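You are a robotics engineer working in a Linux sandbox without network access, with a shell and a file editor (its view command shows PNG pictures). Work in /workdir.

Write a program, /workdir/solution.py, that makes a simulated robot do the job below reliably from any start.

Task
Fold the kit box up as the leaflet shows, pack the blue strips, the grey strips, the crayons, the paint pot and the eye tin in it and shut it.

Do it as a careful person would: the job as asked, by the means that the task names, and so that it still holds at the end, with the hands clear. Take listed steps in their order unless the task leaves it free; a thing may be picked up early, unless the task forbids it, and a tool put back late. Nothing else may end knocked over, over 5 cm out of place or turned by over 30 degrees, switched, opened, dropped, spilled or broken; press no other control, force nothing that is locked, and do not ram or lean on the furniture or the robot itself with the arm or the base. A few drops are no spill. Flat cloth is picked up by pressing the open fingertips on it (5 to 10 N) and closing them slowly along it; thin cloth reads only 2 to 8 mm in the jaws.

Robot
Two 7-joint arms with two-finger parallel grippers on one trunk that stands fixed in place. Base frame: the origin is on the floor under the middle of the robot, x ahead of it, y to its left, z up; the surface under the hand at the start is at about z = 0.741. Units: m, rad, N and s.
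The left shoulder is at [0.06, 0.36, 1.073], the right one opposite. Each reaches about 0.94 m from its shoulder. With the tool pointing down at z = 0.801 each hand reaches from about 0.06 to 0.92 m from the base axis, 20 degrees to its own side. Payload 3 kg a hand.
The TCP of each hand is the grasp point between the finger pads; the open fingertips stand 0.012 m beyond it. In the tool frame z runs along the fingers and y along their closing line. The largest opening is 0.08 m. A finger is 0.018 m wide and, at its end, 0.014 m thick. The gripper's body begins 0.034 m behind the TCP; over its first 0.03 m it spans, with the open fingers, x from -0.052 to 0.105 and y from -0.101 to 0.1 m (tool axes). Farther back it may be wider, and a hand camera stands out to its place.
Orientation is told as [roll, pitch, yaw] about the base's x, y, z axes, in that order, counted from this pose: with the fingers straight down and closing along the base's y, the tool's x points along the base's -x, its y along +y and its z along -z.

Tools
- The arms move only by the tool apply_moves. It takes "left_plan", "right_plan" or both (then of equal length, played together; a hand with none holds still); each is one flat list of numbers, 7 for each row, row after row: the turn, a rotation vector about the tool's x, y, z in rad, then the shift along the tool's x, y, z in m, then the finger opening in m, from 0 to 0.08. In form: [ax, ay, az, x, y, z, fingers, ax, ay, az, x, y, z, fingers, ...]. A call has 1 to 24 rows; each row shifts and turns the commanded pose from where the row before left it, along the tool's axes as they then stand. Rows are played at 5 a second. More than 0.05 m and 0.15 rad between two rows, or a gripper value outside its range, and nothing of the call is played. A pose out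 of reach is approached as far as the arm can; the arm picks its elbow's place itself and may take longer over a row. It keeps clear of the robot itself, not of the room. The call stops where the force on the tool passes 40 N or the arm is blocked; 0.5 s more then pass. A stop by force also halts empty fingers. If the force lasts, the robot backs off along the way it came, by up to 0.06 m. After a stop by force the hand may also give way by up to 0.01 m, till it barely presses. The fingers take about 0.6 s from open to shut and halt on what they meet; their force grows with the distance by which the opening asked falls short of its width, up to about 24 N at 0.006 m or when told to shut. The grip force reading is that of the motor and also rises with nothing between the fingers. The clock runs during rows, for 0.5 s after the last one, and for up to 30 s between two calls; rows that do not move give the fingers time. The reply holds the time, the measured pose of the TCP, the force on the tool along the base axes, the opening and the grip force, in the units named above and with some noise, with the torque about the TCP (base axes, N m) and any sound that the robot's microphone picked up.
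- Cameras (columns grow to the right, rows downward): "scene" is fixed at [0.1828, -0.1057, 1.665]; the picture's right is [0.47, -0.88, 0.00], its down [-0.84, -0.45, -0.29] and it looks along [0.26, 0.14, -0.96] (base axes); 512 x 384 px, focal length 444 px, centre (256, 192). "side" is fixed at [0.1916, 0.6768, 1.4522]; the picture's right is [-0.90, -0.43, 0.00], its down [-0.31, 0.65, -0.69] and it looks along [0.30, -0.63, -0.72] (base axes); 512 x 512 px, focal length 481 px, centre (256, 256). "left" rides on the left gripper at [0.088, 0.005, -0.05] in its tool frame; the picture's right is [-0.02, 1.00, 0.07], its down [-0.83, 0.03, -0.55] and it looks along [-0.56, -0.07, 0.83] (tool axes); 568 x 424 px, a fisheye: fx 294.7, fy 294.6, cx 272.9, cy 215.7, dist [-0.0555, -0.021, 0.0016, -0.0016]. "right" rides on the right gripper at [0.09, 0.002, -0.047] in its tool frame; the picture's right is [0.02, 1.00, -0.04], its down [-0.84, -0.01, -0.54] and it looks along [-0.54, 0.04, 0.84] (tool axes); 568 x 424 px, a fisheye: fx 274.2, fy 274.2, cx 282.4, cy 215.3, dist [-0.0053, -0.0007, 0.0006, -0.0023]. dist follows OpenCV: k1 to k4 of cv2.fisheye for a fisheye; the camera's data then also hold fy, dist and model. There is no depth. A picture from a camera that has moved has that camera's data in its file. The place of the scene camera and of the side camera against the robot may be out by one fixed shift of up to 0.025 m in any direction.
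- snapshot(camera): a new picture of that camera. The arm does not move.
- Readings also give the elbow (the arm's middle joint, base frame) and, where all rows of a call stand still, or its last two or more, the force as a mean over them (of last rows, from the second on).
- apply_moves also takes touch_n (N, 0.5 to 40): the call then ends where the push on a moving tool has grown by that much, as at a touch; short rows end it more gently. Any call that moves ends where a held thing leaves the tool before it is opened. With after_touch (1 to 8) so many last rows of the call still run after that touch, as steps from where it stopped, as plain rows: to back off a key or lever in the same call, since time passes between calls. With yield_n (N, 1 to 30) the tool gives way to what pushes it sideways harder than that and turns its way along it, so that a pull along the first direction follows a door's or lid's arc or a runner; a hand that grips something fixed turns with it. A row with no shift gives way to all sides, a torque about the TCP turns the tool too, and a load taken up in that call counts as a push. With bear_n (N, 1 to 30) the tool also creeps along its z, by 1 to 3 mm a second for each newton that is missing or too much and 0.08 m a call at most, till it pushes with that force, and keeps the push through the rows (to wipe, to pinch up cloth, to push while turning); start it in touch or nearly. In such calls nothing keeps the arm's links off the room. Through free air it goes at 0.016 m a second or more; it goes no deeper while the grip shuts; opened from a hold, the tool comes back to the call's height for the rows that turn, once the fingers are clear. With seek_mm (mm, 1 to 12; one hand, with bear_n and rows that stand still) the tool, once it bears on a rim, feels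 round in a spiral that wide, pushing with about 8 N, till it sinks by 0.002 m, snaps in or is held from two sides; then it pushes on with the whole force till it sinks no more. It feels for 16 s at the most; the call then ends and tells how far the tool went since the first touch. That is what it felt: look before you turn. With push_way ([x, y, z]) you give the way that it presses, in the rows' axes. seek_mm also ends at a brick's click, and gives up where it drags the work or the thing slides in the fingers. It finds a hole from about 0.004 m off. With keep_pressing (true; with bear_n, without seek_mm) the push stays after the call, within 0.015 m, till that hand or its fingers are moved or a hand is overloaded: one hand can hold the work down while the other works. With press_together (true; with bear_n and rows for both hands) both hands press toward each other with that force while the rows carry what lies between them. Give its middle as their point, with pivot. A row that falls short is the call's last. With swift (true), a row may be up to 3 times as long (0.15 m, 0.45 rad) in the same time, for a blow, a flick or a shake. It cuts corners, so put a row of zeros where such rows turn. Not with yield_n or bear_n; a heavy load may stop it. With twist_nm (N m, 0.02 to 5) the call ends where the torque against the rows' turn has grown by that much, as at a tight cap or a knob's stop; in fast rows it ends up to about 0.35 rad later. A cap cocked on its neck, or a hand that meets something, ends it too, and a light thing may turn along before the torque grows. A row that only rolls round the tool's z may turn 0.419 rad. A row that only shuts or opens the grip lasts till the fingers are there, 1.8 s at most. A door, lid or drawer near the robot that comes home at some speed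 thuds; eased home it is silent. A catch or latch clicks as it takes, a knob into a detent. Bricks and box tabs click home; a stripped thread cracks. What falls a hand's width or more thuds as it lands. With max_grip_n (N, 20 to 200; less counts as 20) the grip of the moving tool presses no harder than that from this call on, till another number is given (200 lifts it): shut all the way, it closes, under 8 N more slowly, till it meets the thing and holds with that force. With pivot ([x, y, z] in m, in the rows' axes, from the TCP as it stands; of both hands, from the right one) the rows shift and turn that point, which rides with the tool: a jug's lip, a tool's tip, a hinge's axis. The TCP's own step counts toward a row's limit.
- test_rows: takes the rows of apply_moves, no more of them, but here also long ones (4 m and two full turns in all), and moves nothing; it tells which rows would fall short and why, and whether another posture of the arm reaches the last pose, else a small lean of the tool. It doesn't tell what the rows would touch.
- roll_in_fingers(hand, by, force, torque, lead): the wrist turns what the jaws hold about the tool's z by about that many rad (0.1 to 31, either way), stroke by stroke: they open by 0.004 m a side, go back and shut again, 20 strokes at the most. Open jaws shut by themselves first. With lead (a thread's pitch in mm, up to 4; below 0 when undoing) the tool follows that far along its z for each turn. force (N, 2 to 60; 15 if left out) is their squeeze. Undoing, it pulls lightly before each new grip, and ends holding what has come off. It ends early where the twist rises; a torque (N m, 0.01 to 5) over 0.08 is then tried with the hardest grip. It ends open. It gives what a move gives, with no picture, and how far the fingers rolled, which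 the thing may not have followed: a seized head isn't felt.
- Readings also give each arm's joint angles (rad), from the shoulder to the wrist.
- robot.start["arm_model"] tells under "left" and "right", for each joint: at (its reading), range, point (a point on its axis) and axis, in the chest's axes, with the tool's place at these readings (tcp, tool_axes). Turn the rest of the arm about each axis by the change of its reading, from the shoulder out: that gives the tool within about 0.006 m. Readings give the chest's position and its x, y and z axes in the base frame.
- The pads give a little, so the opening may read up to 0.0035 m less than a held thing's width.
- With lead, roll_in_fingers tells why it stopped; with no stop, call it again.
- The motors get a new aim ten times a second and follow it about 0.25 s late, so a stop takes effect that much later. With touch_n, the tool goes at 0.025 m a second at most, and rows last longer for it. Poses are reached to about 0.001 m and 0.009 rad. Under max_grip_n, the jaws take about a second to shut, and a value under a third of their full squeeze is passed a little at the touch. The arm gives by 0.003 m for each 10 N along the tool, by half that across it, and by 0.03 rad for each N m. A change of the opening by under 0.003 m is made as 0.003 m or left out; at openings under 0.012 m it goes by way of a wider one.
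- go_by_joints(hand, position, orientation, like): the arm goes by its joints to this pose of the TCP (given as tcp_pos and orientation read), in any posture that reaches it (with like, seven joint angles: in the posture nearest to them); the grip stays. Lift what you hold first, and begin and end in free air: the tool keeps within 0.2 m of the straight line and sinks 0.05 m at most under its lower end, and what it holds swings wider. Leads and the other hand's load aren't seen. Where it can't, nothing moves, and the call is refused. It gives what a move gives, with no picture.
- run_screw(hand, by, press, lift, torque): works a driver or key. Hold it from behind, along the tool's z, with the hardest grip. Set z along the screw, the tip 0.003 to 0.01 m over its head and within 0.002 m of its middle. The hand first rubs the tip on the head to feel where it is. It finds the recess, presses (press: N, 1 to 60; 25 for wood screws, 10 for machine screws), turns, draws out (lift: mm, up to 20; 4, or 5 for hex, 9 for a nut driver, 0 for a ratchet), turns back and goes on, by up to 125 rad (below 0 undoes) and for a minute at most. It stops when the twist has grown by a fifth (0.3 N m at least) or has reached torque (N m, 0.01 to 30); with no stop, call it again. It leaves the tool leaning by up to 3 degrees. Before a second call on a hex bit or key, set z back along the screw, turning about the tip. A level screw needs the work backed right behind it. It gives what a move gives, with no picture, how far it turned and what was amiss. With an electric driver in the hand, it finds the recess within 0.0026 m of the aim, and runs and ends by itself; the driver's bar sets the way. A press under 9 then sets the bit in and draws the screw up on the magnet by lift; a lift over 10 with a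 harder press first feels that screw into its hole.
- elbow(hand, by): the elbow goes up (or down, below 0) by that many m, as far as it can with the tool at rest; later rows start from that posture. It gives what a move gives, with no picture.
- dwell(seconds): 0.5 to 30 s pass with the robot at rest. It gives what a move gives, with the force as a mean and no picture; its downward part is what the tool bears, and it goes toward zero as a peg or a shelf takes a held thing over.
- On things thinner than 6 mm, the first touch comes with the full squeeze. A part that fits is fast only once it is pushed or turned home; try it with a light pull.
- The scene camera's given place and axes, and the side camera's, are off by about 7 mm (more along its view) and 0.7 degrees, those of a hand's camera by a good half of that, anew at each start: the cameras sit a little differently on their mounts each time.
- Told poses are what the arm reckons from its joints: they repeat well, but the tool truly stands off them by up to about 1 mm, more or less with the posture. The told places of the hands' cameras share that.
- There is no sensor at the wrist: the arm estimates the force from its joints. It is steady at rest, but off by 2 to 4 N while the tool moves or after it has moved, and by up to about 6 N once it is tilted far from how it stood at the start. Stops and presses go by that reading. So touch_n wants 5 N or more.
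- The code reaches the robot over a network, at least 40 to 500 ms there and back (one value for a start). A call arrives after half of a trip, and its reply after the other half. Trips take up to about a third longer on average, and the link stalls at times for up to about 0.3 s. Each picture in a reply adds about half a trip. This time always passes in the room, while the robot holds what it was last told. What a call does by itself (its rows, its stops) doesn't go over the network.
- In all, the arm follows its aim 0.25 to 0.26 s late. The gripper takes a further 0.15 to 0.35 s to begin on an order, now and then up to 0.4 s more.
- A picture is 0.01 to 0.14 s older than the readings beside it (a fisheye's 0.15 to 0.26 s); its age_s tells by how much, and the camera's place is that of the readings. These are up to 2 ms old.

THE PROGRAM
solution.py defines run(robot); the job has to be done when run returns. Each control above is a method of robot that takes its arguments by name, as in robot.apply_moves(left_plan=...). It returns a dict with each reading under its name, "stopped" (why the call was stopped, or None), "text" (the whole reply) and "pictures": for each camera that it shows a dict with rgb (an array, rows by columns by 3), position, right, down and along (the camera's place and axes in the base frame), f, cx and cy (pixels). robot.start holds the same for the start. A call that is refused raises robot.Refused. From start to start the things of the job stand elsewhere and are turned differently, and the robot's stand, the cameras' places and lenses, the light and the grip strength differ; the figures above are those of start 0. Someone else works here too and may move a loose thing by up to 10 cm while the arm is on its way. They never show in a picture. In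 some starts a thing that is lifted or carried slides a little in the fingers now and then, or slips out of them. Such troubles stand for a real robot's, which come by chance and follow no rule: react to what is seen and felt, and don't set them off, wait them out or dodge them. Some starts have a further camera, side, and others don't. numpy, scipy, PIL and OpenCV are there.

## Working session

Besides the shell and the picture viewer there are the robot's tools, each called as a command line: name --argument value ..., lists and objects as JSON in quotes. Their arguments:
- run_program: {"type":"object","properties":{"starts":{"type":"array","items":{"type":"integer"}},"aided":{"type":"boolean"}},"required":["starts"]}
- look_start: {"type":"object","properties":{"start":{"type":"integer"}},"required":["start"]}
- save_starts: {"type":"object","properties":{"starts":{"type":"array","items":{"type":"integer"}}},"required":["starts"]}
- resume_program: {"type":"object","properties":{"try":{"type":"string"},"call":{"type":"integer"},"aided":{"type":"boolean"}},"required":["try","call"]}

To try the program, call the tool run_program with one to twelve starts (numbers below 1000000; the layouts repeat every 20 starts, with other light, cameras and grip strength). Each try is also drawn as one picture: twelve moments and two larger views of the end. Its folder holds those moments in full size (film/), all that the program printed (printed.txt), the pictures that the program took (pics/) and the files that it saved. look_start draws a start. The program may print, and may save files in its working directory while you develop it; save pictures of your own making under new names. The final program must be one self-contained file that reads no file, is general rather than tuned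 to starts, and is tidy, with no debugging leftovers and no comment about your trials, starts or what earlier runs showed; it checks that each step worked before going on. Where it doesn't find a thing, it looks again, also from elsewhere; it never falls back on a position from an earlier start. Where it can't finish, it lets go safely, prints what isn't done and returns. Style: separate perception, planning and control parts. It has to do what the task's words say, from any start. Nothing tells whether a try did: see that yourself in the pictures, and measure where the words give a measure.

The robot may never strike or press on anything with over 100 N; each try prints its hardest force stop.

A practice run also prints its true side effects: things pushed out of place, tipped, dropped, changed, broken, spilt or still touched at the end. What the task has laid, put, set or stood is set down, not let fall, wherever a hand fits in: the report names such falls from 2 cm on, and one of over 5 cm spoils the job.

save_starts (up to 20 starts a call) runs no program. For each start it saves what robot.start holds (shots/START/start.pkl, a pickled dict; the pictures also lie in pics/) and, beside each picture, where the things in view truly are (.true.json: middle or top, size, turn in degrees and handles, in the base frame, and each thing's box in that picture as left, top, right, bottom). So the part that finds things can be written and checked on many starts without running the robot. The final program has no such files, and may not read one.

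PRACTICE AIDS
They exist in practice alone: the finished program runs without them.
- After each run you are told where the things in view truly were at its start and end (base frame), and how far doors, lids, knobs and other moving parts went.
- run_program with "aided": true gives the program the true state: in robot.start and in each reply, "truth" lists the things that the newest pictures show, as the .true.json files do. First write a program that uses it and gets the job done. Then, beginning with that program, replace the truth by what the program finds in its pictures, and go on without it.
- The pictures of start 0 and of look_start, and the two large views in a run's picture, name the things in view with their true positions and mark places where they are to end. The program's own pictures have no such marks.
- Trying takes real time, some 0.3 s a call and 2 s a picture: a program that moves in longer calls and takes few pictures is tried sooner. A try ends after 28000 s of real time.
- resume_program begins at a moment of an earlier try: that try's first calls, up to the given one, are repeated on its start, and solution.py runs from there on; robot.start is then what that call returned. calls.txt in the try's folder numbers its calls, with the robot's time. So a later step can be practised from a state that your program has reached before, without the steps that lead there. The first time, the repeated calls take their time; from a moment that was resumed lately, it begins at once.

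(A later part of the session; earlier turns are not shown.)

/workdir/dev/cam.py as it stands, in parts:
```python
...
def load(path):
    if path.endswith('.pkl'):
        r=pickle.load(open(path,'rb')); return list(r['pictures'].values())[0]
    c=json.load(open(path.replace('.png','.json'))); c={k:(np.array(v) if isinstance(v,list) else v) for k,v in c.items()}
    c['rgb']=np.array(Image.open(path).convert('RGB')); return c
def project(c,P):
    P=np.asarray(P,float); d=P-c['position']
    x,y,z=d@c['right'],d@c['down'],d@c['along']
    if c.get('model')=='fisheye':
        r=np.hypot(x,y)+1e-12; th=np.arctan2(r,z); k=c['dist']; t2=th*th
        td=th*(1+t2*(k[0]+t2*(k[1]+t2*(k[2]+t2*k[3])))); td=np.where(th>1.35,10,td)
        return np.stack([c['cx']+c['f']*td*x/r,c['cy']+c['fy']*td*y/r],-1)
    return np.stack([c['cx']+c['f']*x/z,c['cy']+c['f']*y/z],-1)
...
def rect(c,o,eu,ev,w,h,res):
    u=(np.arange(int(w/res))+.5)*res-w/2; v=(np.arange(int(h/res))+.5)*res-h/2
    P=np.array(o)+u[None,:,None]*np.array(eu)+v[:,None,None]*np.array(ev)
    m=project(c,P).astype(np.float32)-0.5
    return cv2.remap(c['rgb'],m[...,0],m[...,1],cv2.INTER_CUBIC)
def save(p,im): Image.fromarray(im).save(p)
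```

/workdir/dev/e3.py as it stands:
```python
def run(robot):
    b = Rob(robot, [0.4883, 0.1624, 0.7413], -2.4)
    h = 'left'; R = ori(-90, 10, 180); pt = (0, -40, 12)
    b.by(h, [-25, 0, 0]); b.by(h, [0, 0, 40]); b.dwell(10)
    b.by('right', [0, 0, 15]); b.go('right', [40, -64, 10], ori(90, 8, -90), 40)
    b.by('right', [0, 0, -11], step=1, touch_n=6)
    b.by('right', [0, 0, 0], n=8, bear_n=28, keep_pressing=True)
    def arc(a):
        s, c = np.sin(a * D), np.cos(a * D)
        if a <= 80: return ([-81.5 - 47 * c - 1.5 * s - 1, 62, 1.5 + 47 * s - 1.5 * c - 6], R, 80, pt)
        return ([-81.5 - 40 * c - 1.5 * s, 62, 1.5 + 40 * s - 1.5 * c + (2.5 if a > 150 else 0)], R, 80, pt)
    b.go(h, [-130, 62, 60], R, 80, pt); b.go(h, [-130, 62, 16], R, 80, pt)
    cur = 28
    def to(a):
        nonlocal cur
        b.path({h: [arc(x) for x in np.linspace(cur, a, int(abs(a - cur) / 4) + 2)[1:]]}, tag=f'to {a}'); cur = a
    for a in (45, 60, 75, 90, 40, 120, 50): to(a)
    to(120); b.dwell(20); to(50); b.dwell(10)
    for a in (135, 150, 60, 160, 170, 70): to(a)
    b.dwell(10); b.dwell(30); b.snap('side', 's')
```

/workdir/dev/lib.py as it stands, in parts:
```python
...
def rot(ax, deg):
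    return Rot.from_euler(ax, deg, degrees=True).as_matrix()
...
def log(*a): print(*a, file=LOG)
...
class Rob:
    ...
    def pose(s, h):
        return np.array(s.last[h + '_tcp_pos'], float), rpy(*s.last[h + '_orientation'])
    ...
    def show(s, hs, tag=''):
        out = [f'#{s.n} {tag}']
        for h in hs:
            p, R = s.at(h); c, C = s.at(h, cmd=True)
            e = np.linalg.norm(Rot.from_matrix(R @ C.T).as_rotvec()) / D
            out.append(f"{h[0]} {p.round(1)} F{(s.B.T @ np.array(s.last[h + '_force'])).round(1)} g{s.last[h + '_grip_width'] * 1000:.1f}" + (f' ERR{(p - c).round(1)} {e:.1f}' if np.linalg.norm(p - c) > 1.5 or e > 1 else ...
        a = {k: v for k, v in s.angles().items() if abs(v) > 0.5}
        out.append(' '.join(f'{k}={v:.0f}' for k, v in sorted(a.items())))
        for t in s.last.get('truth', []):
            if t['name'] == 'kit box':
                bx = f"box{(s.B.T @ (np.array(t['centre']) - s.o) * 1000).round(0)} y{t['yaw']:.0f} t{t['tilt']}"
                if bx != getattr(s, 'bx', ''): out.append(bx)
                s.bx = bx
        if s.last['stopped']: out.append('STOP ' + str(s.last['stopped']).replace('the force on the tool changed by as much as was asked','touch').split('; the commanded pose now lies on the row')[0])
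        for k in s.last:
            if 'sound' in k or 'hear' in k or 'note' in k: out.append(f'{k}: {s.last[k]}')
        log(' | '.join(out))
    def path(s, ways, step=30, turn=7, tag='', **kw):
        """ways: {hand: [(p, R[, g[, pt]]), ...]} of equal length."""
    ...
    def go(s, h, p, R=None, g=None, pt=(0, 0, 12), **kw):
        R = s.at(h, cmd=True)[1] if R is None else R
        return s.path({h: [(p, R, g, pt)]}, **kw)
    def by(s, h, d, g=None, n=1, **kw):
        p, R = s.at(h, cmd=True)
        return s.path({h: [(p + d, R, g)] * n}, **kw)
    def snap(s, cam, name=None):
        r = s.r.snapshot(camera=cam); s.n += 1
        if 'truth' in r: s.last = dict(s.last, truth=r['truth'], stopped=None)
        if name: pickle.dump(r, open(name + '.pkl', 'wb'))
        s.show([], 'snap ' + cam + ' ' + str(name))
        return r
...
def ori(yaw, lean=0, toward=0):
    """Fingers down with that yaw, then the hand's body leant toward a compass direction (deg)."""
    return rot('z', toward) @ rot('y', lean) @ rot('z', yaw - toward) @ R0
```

resume_program --try "015_start0" --call 18 --aided true

```text
start 0: the program ran to its end; ended at 185 s after 31 calls; force stops 1, the hardest at 40 N; side effects: kit box is still touched; picture: runs/016_start0/film.png
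truly, at the start (base frame, m): kit box middle [0.48, 0.16, 0.742], turned 0.0 degrees; blue strips middle [0.534, -0.163, 0.757], turned 83.0 degrees; kit box inside top [0.48, 0.162, 0.744], turned 0.0 degrees; grey strips middle [0.601, -0.14, 0.757], turned 68.0 degrees; crayons middle [0.418, -0.084, 0.757], turned 76.0 degrees; paint pot middle [0.501, -0.069, 0.766], turned 143.0 degrees; eye tin middle [0.451, -0.168, 0.759], turned 137.0 degrees; packing board middle [0.502, -0.129, 0.745], turned -106.0 degrees; kit box front wall middle [0.48, 0.06, 0.742], turned to -0.0 degrees (shut 90.0, open 0.0); kit box wall top middle [0.479, 0.033, 0.742], turned to -0.0 degrees (shut 90.0, open 0.0); kit box right side middle [0.585, 0.16, 0.742], turned to 0.0 degrees (shut 90.0, open 0.0); kit box right front ear middle [0.585, 0.057, 0.742], turned to -0.0 degrees (shut 90.0, open 0.0); kit box inner wall middle [0.479, 0.007, 0.742], turned to 0.0 degrees (shut 90.0, open 0.0); kit box left side middle [0.375, 0.161, 0.742], turned to 0.0 degrees (shut 90.0, open 0.0); kit box back wall middle [0.481, 0.261, 0.742], turned to -0.0 degrees (shut 90.0, open 0.0); kit box left front ear middle [0.375, 0.058, 0.742], turned to -0.0 degrees (shut 90.0, open 0.0)
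truly, at the end (base frame, m): kit box middle [0.51, 0.166, 0.742], turned 0.0 degrees; kit box inside top [0.51, 0.168, 0.744], turned 0.0 degrees; crayons middle [0.418, -0.084, 0.757], turned 76.0 degrees; eye tin middle [0.451, -0.168, 0.759], turned 137.0 degrees; kit box front wall middle [0.509, 0.066, 0.742], turned to 0.4 degrees (shut 90.0, open 0.0); kit box wall top middle [0.509, 0.039, 0.743], turned to -0.0 degrees (shut 90.0, open 0.0); kit box left back ear middle [0.407, 0.266, 0.752], turned to 0.0 degrees (shut 90.0, open 0.0); kit box left side middle [0.406, 0.166, 0.752], turned to 23.3 degrees (shut 90.0, open 0.0); kit box inner wall middle [0.509, 0.012, 0.743], turned to -0.0 degrees (shut 90.0, open 0.0); kit box back wall middle [0.51, 0.266, 0.742], turned to -0.0 degrees (shut 90.0, open 0.0); kit box right front ear middle [0.615, 0.064, 0.743], turned to 1.0 degrees (shut 90.0, open 0.0); kit box left front ear middle [0.407, 0.064, 0.752], turned to 0.7 degrees (shut 90.0, open 0.0); kit box right side middle [0.615, 0.166, 0.742], turned to 0.2 degrees (shut 90.0, open 0.0); kit box left lid wing middle [0.415, 0.364, 0.742], turned to 0.0 degrees (shut 90.0, open 0.0); kit box lid middle [0.51, 0.361, 0.742], turned to 0.0 degrees (shut 90.0, open 0.0); kit box right back ear middle [0.615, 0.266, 0.742], turned to -0.0 degrees (shut 90.0, open 0.0)
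truly, parts that move: kit box front wall turns from 90 (shut) to 0 (open) degrees: -0 at the start, -0 to 1.9 on the way, 0.4 at the end; kit box wall top turns from 90 (shut) to 0 (open) degrees: -0 at the start, -0 to -0 on the way, -0 at the end; kit box right side turns from 90 (shut) to 0 (open) degrees: 0 at the start, 0 to 0.2 on the way, 0.2 at the end; kit box right front ear turns from 90 (shut) to 0 (open) degrees: -0 at the start, -0 to 1.7 on the way, 1 at the end; kit box inner wall turns from 90 (shut) to 0 (open) degrees: 0 at the start, 0 to 0 on the way, -0 at the end; kit box left side turns from 90 (shut) to 0 (open) degrees: 0 at the start, 0 to 54.1 on the way, 23.3 at the end; kit box back wall turns from 90 (shut) to 0 (open) degrees: -0 at the start, -1 to -0 on the way, -0 at the end; kit box left front ear turns from 90 (shut) to 0 (open) degrees: -0 at the start, -0 to 0.8 on the way, 0.7 at the end
```

```bash
/workdir/lastlog | sed -E 's/ (fw|lfe|rfe)=1//g'
```

```text
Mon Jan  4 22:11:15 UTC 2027
/workdir/runs/016_start0
#1 | l [-143.8 60.1 39.] F[1.1 -0.3 0.7] g0 ERR[2.7 -0.4 -0.3] 0.4 | ls=23 | box[-1 0 1.] y-2 t0
#2 | l [-143.7 60.5 79.1] F[1.3 0 -2.5] g0 ERR[2.7 -0.1 -0.2] 0.3 | ls=23 | box[-1 1 1.] y-2 t0
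#3 dwell | ls=23
#4 | r [-16.3 -63.1 4.4] F[-1.7 -1.6 1.2] g80 ERR[-5.9 0 -14.4] 1.2 | ls=23 | box[-7 -2 1.] y-2 t0
#5 | r [23.1 -61.6 4.7] F[0.6 -1 3.7] g40.2 | ls=23 | box[20 0 1.] y0 t0 | STOP stopped in row 2 (right hand): the force on the tool passed its limit at 40 N (the readings are from after the stop); the commanded pose is now the measured one
#6 | r [22.6 -61.7 4.7] F[-0.3 -0.7 2.3] g39.8 | ls=23 | box[19 0 1.] y0 t0 | STOP stopped in row 4 (right hand): touch
#7 | r [23.9 -59.8 4.2] F[-4.8 -8.7 26.6] g39.8 | ls=23 | box[20 2 1.] y0 t0
#8 | l [-87.3 62 66.7] F[1.8 1 -0.9] g80 ERR[3.4 0 -0.3] 0.3 | ls=23 | box[21 2 1.] y0 t0
#9 | l [-87 61.6 22.9] F[1.3 0.4 -0.2] g80 ERR[3.6 -0.4 -0.1] 0.3 | ls=23
#10 to 45 | l [-73.9 62 34.] F[0.1 0.8 -1.] g80 ERR[3.5 0 -0.6] 0.3 | ls=23
#11 to 60 | l [-65.6 62 41.8] F[2.4 0.9 -0.9] g80 ERR[2.3 0 -0.6] 0.3 | ls=23
#12 to 75 | l [-53.7 61.4 47.7] F[1.9 0.6 -1.] g80 ERR[3 -0.6 0.2] 0.3 | ls=23
#13 to 90 | l [-40.6 62.1 48.5] F[0.7 1.6 -1.4] g80 ERR[3 0.1 0.] 0.3 | ls=23
#14 to 40 | l [-77.1 61.9 31.8] F[2.3 1.2 -0.3] g80 ERR[2.9 -0.1 0.3] 0.3 | ls=23 | box[21 3 1.] y0 t0
#15 to 120 | l [-20.8 61.5 43.3] F[0 0.8 0.1] g80 ERR[2.6 -0.5 -0.5] 0.3 | ls=23
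#16 to 50 | l [-71.6 61.3 37.3] F[1.2 0 -1.6] g80 ERR[2.9 -0.7 -0.2] 0.3 | ls=23
#17 to 120 | l [-21.1 62 43.7] F[1.9 1.2 -0.6] g80 ERR[2.3 0 -0.1] 0.3 | ls=23
#18 dwell | ls=23
#19 to 50 | l [-71.5 62 37.2] F[0.7 1 -0.2] g80 ERR[2.9 0 -0.3] 0.3 | ls=23
#20 dwell | ls=23
#21 to 135 | l [-12.2 61.5 37.5] F[0.8 0.3 -0.4] g80 ERR[2.7 -0.5 -0.3] 0.3 | ls=23
#22 to 150 | l [-5.6 61.5 29.8] F[1.3 -0.7 -0.6] g80 ERR[2.6 -0.5 0.] 0.3 | ls=23 | box[21 4 1.] y0 t0
#23 to 60 | l [-65.3 61.9 42.2] F[0.1 0.7 0.9] g80 ERR[2.6 -0.1 -0.2] 0.3 | ls=23
#25 to 160 | l [-2.4 61.5 26.] F[1.1 1.2 0.] g80 ERR[2.7 -0.5 -0.] 0.3 | ls=23
#26 to 170 | l [-0.6 61.9 19.2] F[1.1 1 -0.6] g80 ERR[2.4 -0.1 -0.2] 0.3 | ls=23
#28 to 70 | l [-58 61.5 46.5] F[-0.1 1.4 0.2] g80 ERR[2.6 -0.5 0.4] 0.3 | ls=23
#29 dwell | ls=23
#30 dwell | ls=23 | box[22 5 1.] y0 t0
#31 snap side s | ls=23
```

```bash
cd /workdir; python3 - <<'EOF'
s=open('dev/lib.py').read()
s=s.replace('''    def snap(s, cam''','''    def sync(s, h):
        s.cmd[h] = s.pose(h)
    def hold(s, h, n=26):
        s.by(h, [0, 0, -11], step=0.8, touch_n=6)
        s.by(h, [0, 0, 0], n=6, bear_n=n, keep_pressing=True, push_way=[float(x) for x in -s.cmd[h][1][2]])
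    def unhold(s, h, up=30):
        s.by(h, [0, 0, up], step=8); s.sync(h)
    def truebox(s):
        for t in s.last.get('truth', []):
            if t['name'] == 'kit box':
                s.o[:2] = t['centre'][:2]; yaw = t['yaw']
        P = {t['name']: np.array(t['pivot'][:2]) for t in s.last['truth'] if 'pivot' in t}
        a = [P[k] for k in ('kit box front wall',) if k in P]; c = [P[k] for k in ('kit box back wall',) if k in P]
        if a and c: d = c[0] - a[0]; yaw = (yaw + np.arctan2(-d[0], d[1]) / D) / 2
        s.B = rot('z', yaw); log('frame', s.o, round(yaw, 1))
    def snap(s, cam''')
s=s.replace("if abs(v) > 0.5}","if abs(v) > 2.5}")
open('dev/lib.py','w').write(s)
s=open('dev/e3.py').read()
i=s.index("    b.by(h, [-25"); j=s.index("    def arc(a)")
s=s[:i]+'''    b.by(h, [-25, 0, 0]); b.by(h, [0, 0, 40]); b.sync(h)
    b.unhold('right'); b.go('right', [40, -64, 10], ori(90, 8, -90), 40)
    b.hold('right'); b.truebox()
'''+s[j:]
open('dev/e3.py','w').write(s)
EOF
cat dev/lib.py dev/e3.py > solution.py
```

```text
(no output)
```

resume_program --try "015_start0" --call 18 --aided true

```text
start 0: the program ran to its end; ended at 177 s after 30 calls; force stops 0; side effects: kit box is still touched; kit box right side is still touched; picture: runs/017_start0/film.png
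truly, at the start (base frame, m): kit box middle [0.48, 0.16, 0.742], turned 0.0 degrees; blue strips middle [0.534, -0.163, 0.757], turned 83.0 degrees; kit box inside top [0.48, 0.162, 0.744], turned 0.0 degrees; grey strips middle [0.601, -0.14, 0.757], turned 68.0 degrees; crayons middle [0.418, -0.084, 0.757], turned 76.0 degrees; paint pot middle [0.501, -0.069, 0.766], turned 143.0 degrees; eye tin middle [0.451, -0.168, 0.759], turned 137.0 degrees; packing board middle [0.502, -0.129, 0.745], turned -106.0 degrees; kit box front wall middle [0.48, 0.06, 0.742], turned to -0.0 degrees (shut 90.0, open 0.0); kit box wall top middle [0.479, 0.033, 0.742], turned to -0.0 degrees (shut 90.0, open 0.0); kit box right side middle [0.585, 0.16, 0.742], turned to 0.0 degrees (shut 90.0, open 0.0); kit box right front ear middle [0.585, 0.057, 0.742], turned to -0.0 degrees (shut 90.0, open 0.0); kit box inner wall middle [0.479, 0.007, 0.742], turned to 0.0 degrees (shut 90.0, open 0.0); kit box left side middle [0.375, 0.161, 0.742], turned to 0.0 degrees (shut 90.0, open 0.0); kit box back wall middle [0.481, 0.261, 0.742], turned to -0.0 degrees (shut 90.0, open 0.0); kit box left front ear middle [0.375, 0.058, 0.742], turned to -0.0 degrees (shut 90.0, open 0.0)
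truly, at the end (base frame, m): kit box middle [0.485, 0.165, 0.742], turned -3.0 degrees; kit box inside top [0.485, 0.167, 0.744], turned -3.0 degrees; crayons middle [0.418, -0.084, 0.757], turned 76.0 degrees; eye tin middle [0.451, -0.168, 0.759], turned 137.0 degrees; kit box left back ear middle [0.393, 0.265, 0.765], turned to -30.2 degrees (shut 90.0, open 0.0); kit box front wall middle [0.48, 0.065, 0.742], turned to 0.1 degrees (shut 90.0, open 0.0); kit box left side middle [0.401, 0.169, 0.766], turned to 85.5 degrees (shut 90.0, open 0.0); kit box right front ear middle [0.585, 0.058, 0.743], turned to 1.2 degrees (shut 90.0, open 0.0); kit box wall top middle [0.479, 0.038, 0.742], turned to -0.0 degrees (shut 90.0, open 0.0); kit box right side middle [0.59, 0.16, 0.742], turned to 0.2 degrees (shut 90.0, open 0.0); kit box back wall middle [0.489, 0.265, 0.742], turned to -0.0 degrees (shut 90.0, open 0.0); kit box inner wall middle [0.477, 0.011, 0.742], turned to -0.0 degrees (shut 90.0, open 0.0); kit box left front ear middle [0.382, 0.071, 0.765], turned to -30.2 degrees (shut 90.0, open 0.0); kit box left lid wing middle [0.399, 0.367, 0.742], turned to 0.0 degrees (shut 90.0, open 0.0); kit box lid middle [0.494, 0.36, 0.742], turned to 0.0 degrees (shut 90.0, open 0.0); kit box right back ear middle [0.594, 0.259, 0.742], turned to -0.0 degrees (shut 90.0, open 0.0)
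truly, parts that move: kit box front wall turns from 90 (shut) to 0 (open) degrees: -0 at the start, -0 to 1.9 on the way, 0.1 at the end; kit box wall top turns from 90 (shut) to 0 (open) degrees: -0 at the start, -0 to -0 on the way, -0 at the end; kit box right side turns from 90 (shut) to 0 (open) degrees: 0 at the start, 0 to 0.2 on the way, 0.2 at the end; kit box right front ear turns from 90 (shut) to 0 (open) degrees: -0 at the start, -0 to 1.7 on the way, 1.2 at the end; kit box inner wall turns from 90 (shut) to 0 (open) degrees: 0 at the start, 0 to 0 on the way, -0 at the end; kit box left side turns from 90 (shut) to 0 (open) degrees: 0 at the start, 0 to 152.7 on the way, 85.5 at the end; kit box back wall turns from 90 (shut) to 0 (open) degrees: -0 at the start, -1 to -0 on the way, -0 at the end; kit box left front ear turns from 90 (shut) to 0 (open) degrees: -0 at the start, -47.5 to 0.8 on the way, -30.2 at the end
```

```bash
/workdir/lastlog
```

```text
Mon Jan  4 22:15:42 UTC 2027
/workdir/runs/017_start0
#1 | l [-143.7 60.7 39.1] F[0.6 -0.8 0.7] g0 ERR[2.7 0.1 -0.2] 0.4 | ls=23 | box[-1 0 1.] y-2 t0
#2 | l [-142.8 60.7 79.1] F[1.9 0.6 -1.7] g0 ERR[3.7 0.2 -0.2] 0.3 | ls=23 | box[-1 1 1.] y-2 t0
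#3 | r [-16.1 -63 19.6] F[-3.3 -0.6 0.1] g80 ERR[-5.6 0.1 -14.2] 1.5 | ls=23 | box[-7 -2 1.] y-2 t0
#4 | r [39.9 -64.4 10.3] F[-2.9 -1.5 -0.2] g40.2 | ls=23
#5 | r [40.4 -64.4 4.5] F[-2.7 -1.5 0.7] g40.2 | ls=23 | STOP stopped in row 12 (right hand): touch
#6 | r [41.3 -64 4.1] F[-8.7 -8.2 25.9] g39.4 | ls=23 | box[-7 -1 1.] y-2 t0
frame [0.481 0.162 0.7413] -1.7
#7 | l [-91 61.3 67.3] F[1.1 0.2 -0.5] g80 | ls=23 | box[0 0 1.] y-2 t0
#8 | l [-90.8 61.8 22.4] F[1.2 0.1 1.5] g80 | ls=23
#9 to 45 | l [-79.1 62.6 33.4] F[-2.7 0 -1.] g80 ERR[-1.7 0.6 -1.2] 0.2 | ls=36 | box[1 0 1.] y-2 t0
#10 to 60 | l [-71.2 62.2 40.7] F[-2.1 3.5 0.8] g80 ERR[-3.3 0.2 -1.7] 0.4 | ls=49 | box[2 1 1.] y-2 t0
#11 to 75 | l [-59.6 61.7 46.2] F[-3.8 0.5 1.1] g80 ERR[-2.8 -0.3 -1.3] 0.4 | ls=65
#12 to 90 | l [-46.2 61.2 47.9] F[-1.8 -0.8 0.5] g80 ERR[-2.6 -0.8 -0.6] 0.3 | ls=81
#13 to 40 | l [-81.2 61.6 31.2] F[1.2 0.9 0.5] g80 | ls=40
#14 to 120 | l [-25.3 61.2 43.1] F[-2.6 0.8 0.3] g80 ERR[-1.9 -0.8 -0.8] 0.3 | ls=113 | box[3 2 1.] y-3 t0
#15 to 50 | l [-75.4 62 36.6] F[-0.8 -0.2 -0.7] g80 | ls=57 | box[3 2 1.] y-2 t0
#16 to 120 | l [-25.5 61.4 43.1] F[-0.8 -1.6 1.9] g80 ERR[-2.1 -0.6 -0.8] 0.2 | ls=112
#17 dwell | ls=112 | box[3 2 1.] y-3 t0
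#18 to 50 | l [-75.7 61.4 37.] F[0.9 -0.3 0.5] g80 | ls=66
#19 dwell | ls=66
#20 to 135 | l [-17.1 61.9 36.5] F[-1.5 0.5 1.9] g80 ERR[-2.2 -0.1 -1.3] 0.3 | ls=128
#21 to 150 | l [-11.5 61.9 31.2] F[-2.3 1.7 12.2] g80 ERR[-3.2 -0.1 1.4] 0.8 | lbe=-10 lfe=-10 ls=140
#22 to 60 | l [-69 61.7 41.7] F[0 0 0.7] g80 | ls=76
#24 to 160 | l [-9.2 61.4 28.9] F[-4.9 0.8 15.6] g80 ERR[-4.1 -0.6 2.8] 0.9 | lbe=-21 lfe=-21 ls=145 | box[4 2 1.] y-3 t0
#25 to 170 | l [-6.6 61.6 24.4] F[-0.7 2.4 22.8] g79.6 ERR[-3.6 -0.4 5.1] 1.1 | lbe=-48 lfe=-48 ls=153
#27 to 70 | l [-62 61.8 45.4] F[1.1 1.8 0.] g80 ERR[-1.4 -0.2 -0.7] 0.2 | lbe=-30 lfe=-30 ls=86 | box[4 3 1.] y-3 t0
#28 dwell | lbe=-30 lfe=-30 ls=86
#29 dwell | lbe=-30 lfe=-30 ls=86
#30 snap side s | lbe=-30 lfe=-30 ls=86
```

```bash
cd /workdir
cd dev; python3 - <<'EOF'
import json,glob,numpy as np,collections
from cam import *
np.set_printoptions(suppress=True,precision=1)
acc=collections.defaultdict(list)
for s in range(20):
    th={}
    for f in glob.glob(f'../shots/{s}/pics/*.true.json'):
        for x in json.load(open(f))['things']: th[x['name']]=x
    b=th['kit box']; a=np.radians(b['yaw']); R=np.array([[np.cos(a),-np.sin(a),0],[np.sin(a),np.cos(a),0],[0,0,1]])
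    o=np.array(b['centre']); o[2]=b['foot_top_z'][0]
    acc['thick'].append([1000*(b['foot_top_z'][1]-b['foot_top_z'][0])])
    for k,x in th.items():
        if 'pivot' in x: acc[k].append(np.r_[R.T@(x['pivot']-o),R.T@(x['centre']-o)]*1000)
for k,v in acc.items(): print(k,len(v),np.mean(v,0))
EOF
python3 - <<'EOF'
import sys; sys.path.insert(0,'/workdir/dev')
from cam import *
from scipy.optimize import least_squares
from scipy.spatial.transform import Rotation as Rot
# hand-eye + mosaic check from the five top views, using the known slots/outline by eye
R='/workdir/runs/002_start0/'
a=np.radians(-0.4); B=np.array([[np.cos(a),-np.sin(a),0],[np.sin(a),np.cos(a),0],[0,0,1]]); o=np.array([0.4803,0.1604,0.7437])
ims=[]
for n,yc in [(0,-135),(1,-65),(2,100),(3,170),(4,270)]:
    c=load(R+'blank%d.pkl'%n); c['position']=c['position']+[0,0.0002,0.0022]
    im=rect(c,o+B@np.array([0.075,yc/1000,0]),B@[0,1,0],B@[-1,0,0],0.1,0.12,0.0002).copy()
    for X in range(20,135,10):
        for Y in range(yc//10*10-50,yc+51,10):
            u=int((Y-yc+50)*5);v=int((135-X)*5); cv2.circle(im,(u,v),1,(255,0,0),-1)
            if X==20 and Y%20==0: cv2.putText(im,str(Y),(u-14,v+18),0,0.45,(0,0,255),1)
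        cv2.putText(im,str(X),(2,v+4),0,0.45,(0,0,255),1)
    ims.append(im)
ims.append(ims[0]*0)
save('/workdir/dev/a.png',np.vstack([np.hstack(ims[:3]),np.hstack(ims[3:])]))
EOF
```

```text
thick 20 [3.]
kit box front wall 20 [   0.1  -76.6    1.5    0.1 -100.3    1.5]
kit box wall top 13 [  -0.2 -123.5    1.5   -0.  -127.3    1.5]
kit box right side 20 [ 81.6   0.2   1.5 105.2   0.2   1.5]
kit box right front ear 17 [ 105.8  -73.1    1.5  105.  -102.3    1.5]
kit box inner wall 8 [  -0.2 -130.6    1.5   -0.4 -153.7    1.5]
kit box left side 11 [ -81.4    0.1    1.5 -105.     0.1    1.5]
kit box back wall 19 [ -0.1  76.7   1.5  -0.1 100.3   1.5]
kit box left front ear 6 [-106.   -72.7    1.5 -105.2 -102.     1.5]
kit box right back ear 18 [105.8  73.3   1.5 104.8  99.8   1.5]
kit box right lid wing 10 [ 76.4 195.7   1.5  94.2 198.5   1.5]
kit box lid 6 [ -0.7 123.7   1.3  -0.7 195.7   1.3]
kit box left back ear 6 [-106.1   72.7    1.5 -105.5   99.4    1.5]
kit box left lid wing 1 [-76.8 196.4   1.  -94.7 198.8   1. ]
```

View /workdir/dev/a.png

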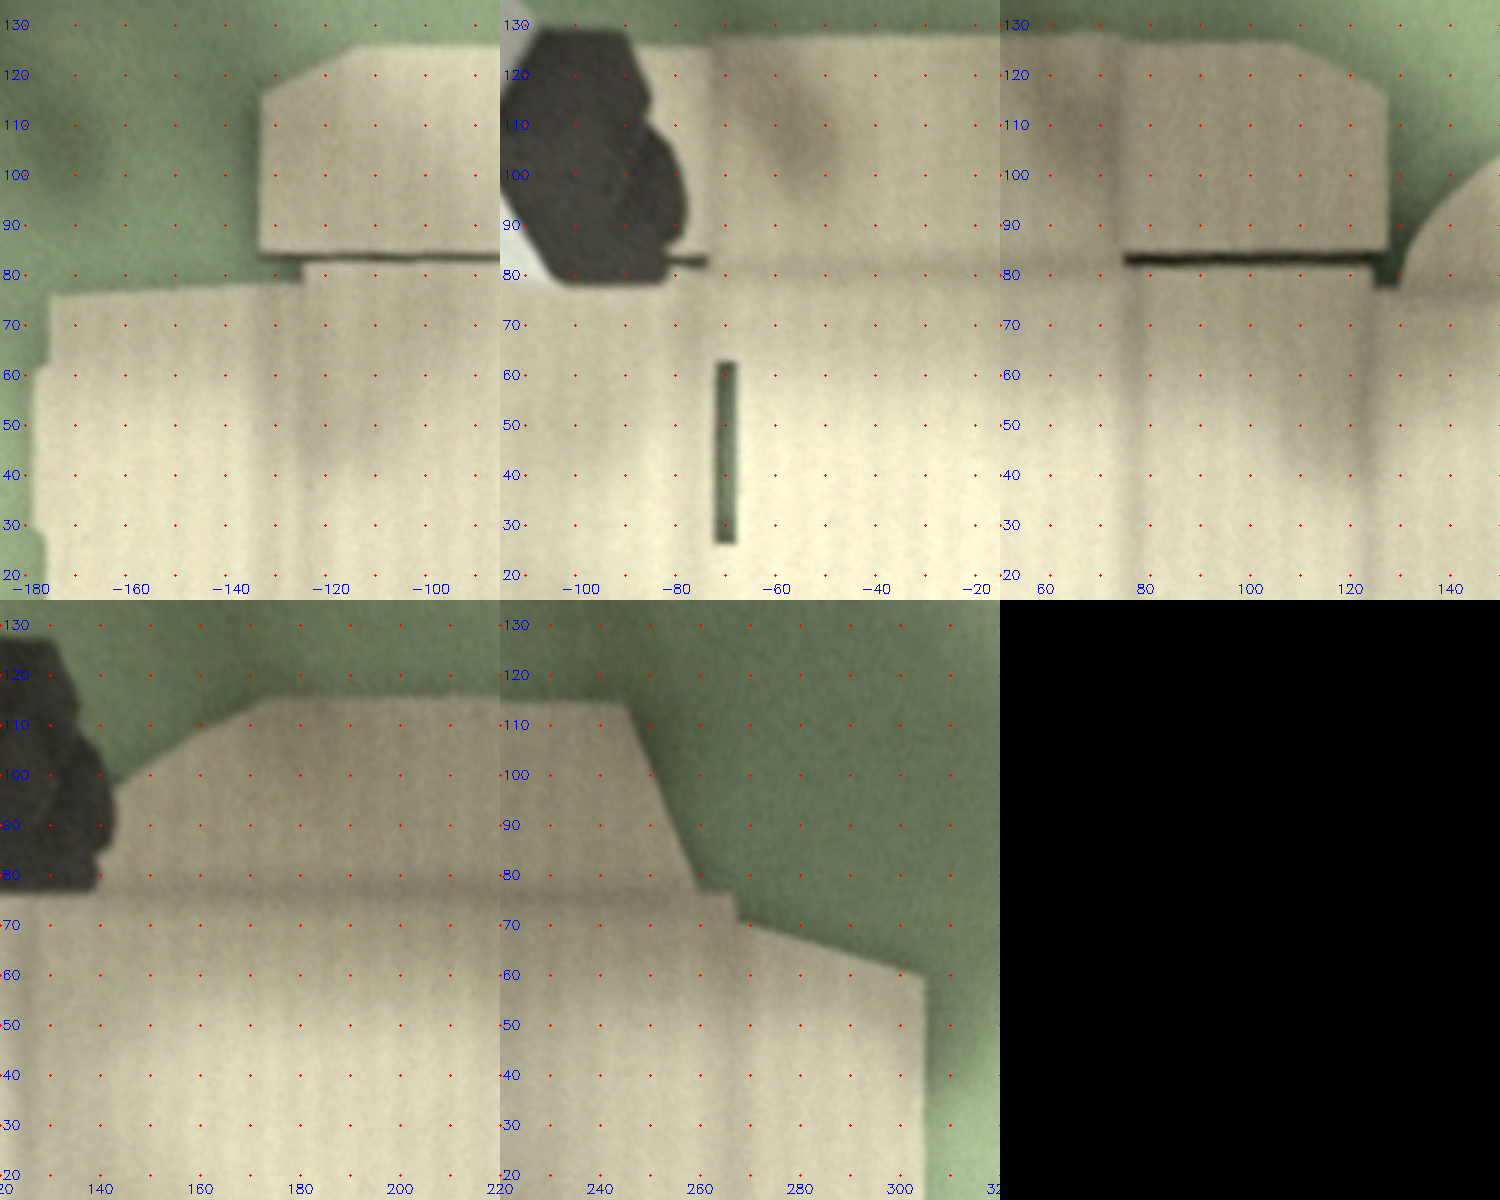

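```bash
cd /workdir/dev; python3 - <<'EOF'
from cam import *
ims=[]
for s in range(20):
    im=rect(load(f'../shots/{s}/pics/000_side.png'),[0.5,0.15,0.741],[0,-1,0],[-1,0,0],1.0,0.6,0.0025).copy()
    for x in (0.3,0.4,0.5,0.6,0.7):
        for y in np.arange(-0.3,0.61,0.1): cv2.circle(im,(int((0.65-y)*400),int((0.8-x)*400)),3 if abs(y)<.01 and x==.3 else 1,(255,0,0),-1)
    cv2.putText(im,str(s),(5,20),0,0.7,(0,0,255),2); ims.append(im)
save('a.png',np.vstack([np.hstack(ims[i:i+4]) for i in range(0,20,4)]))
EOF
```

```text
(no output)
```

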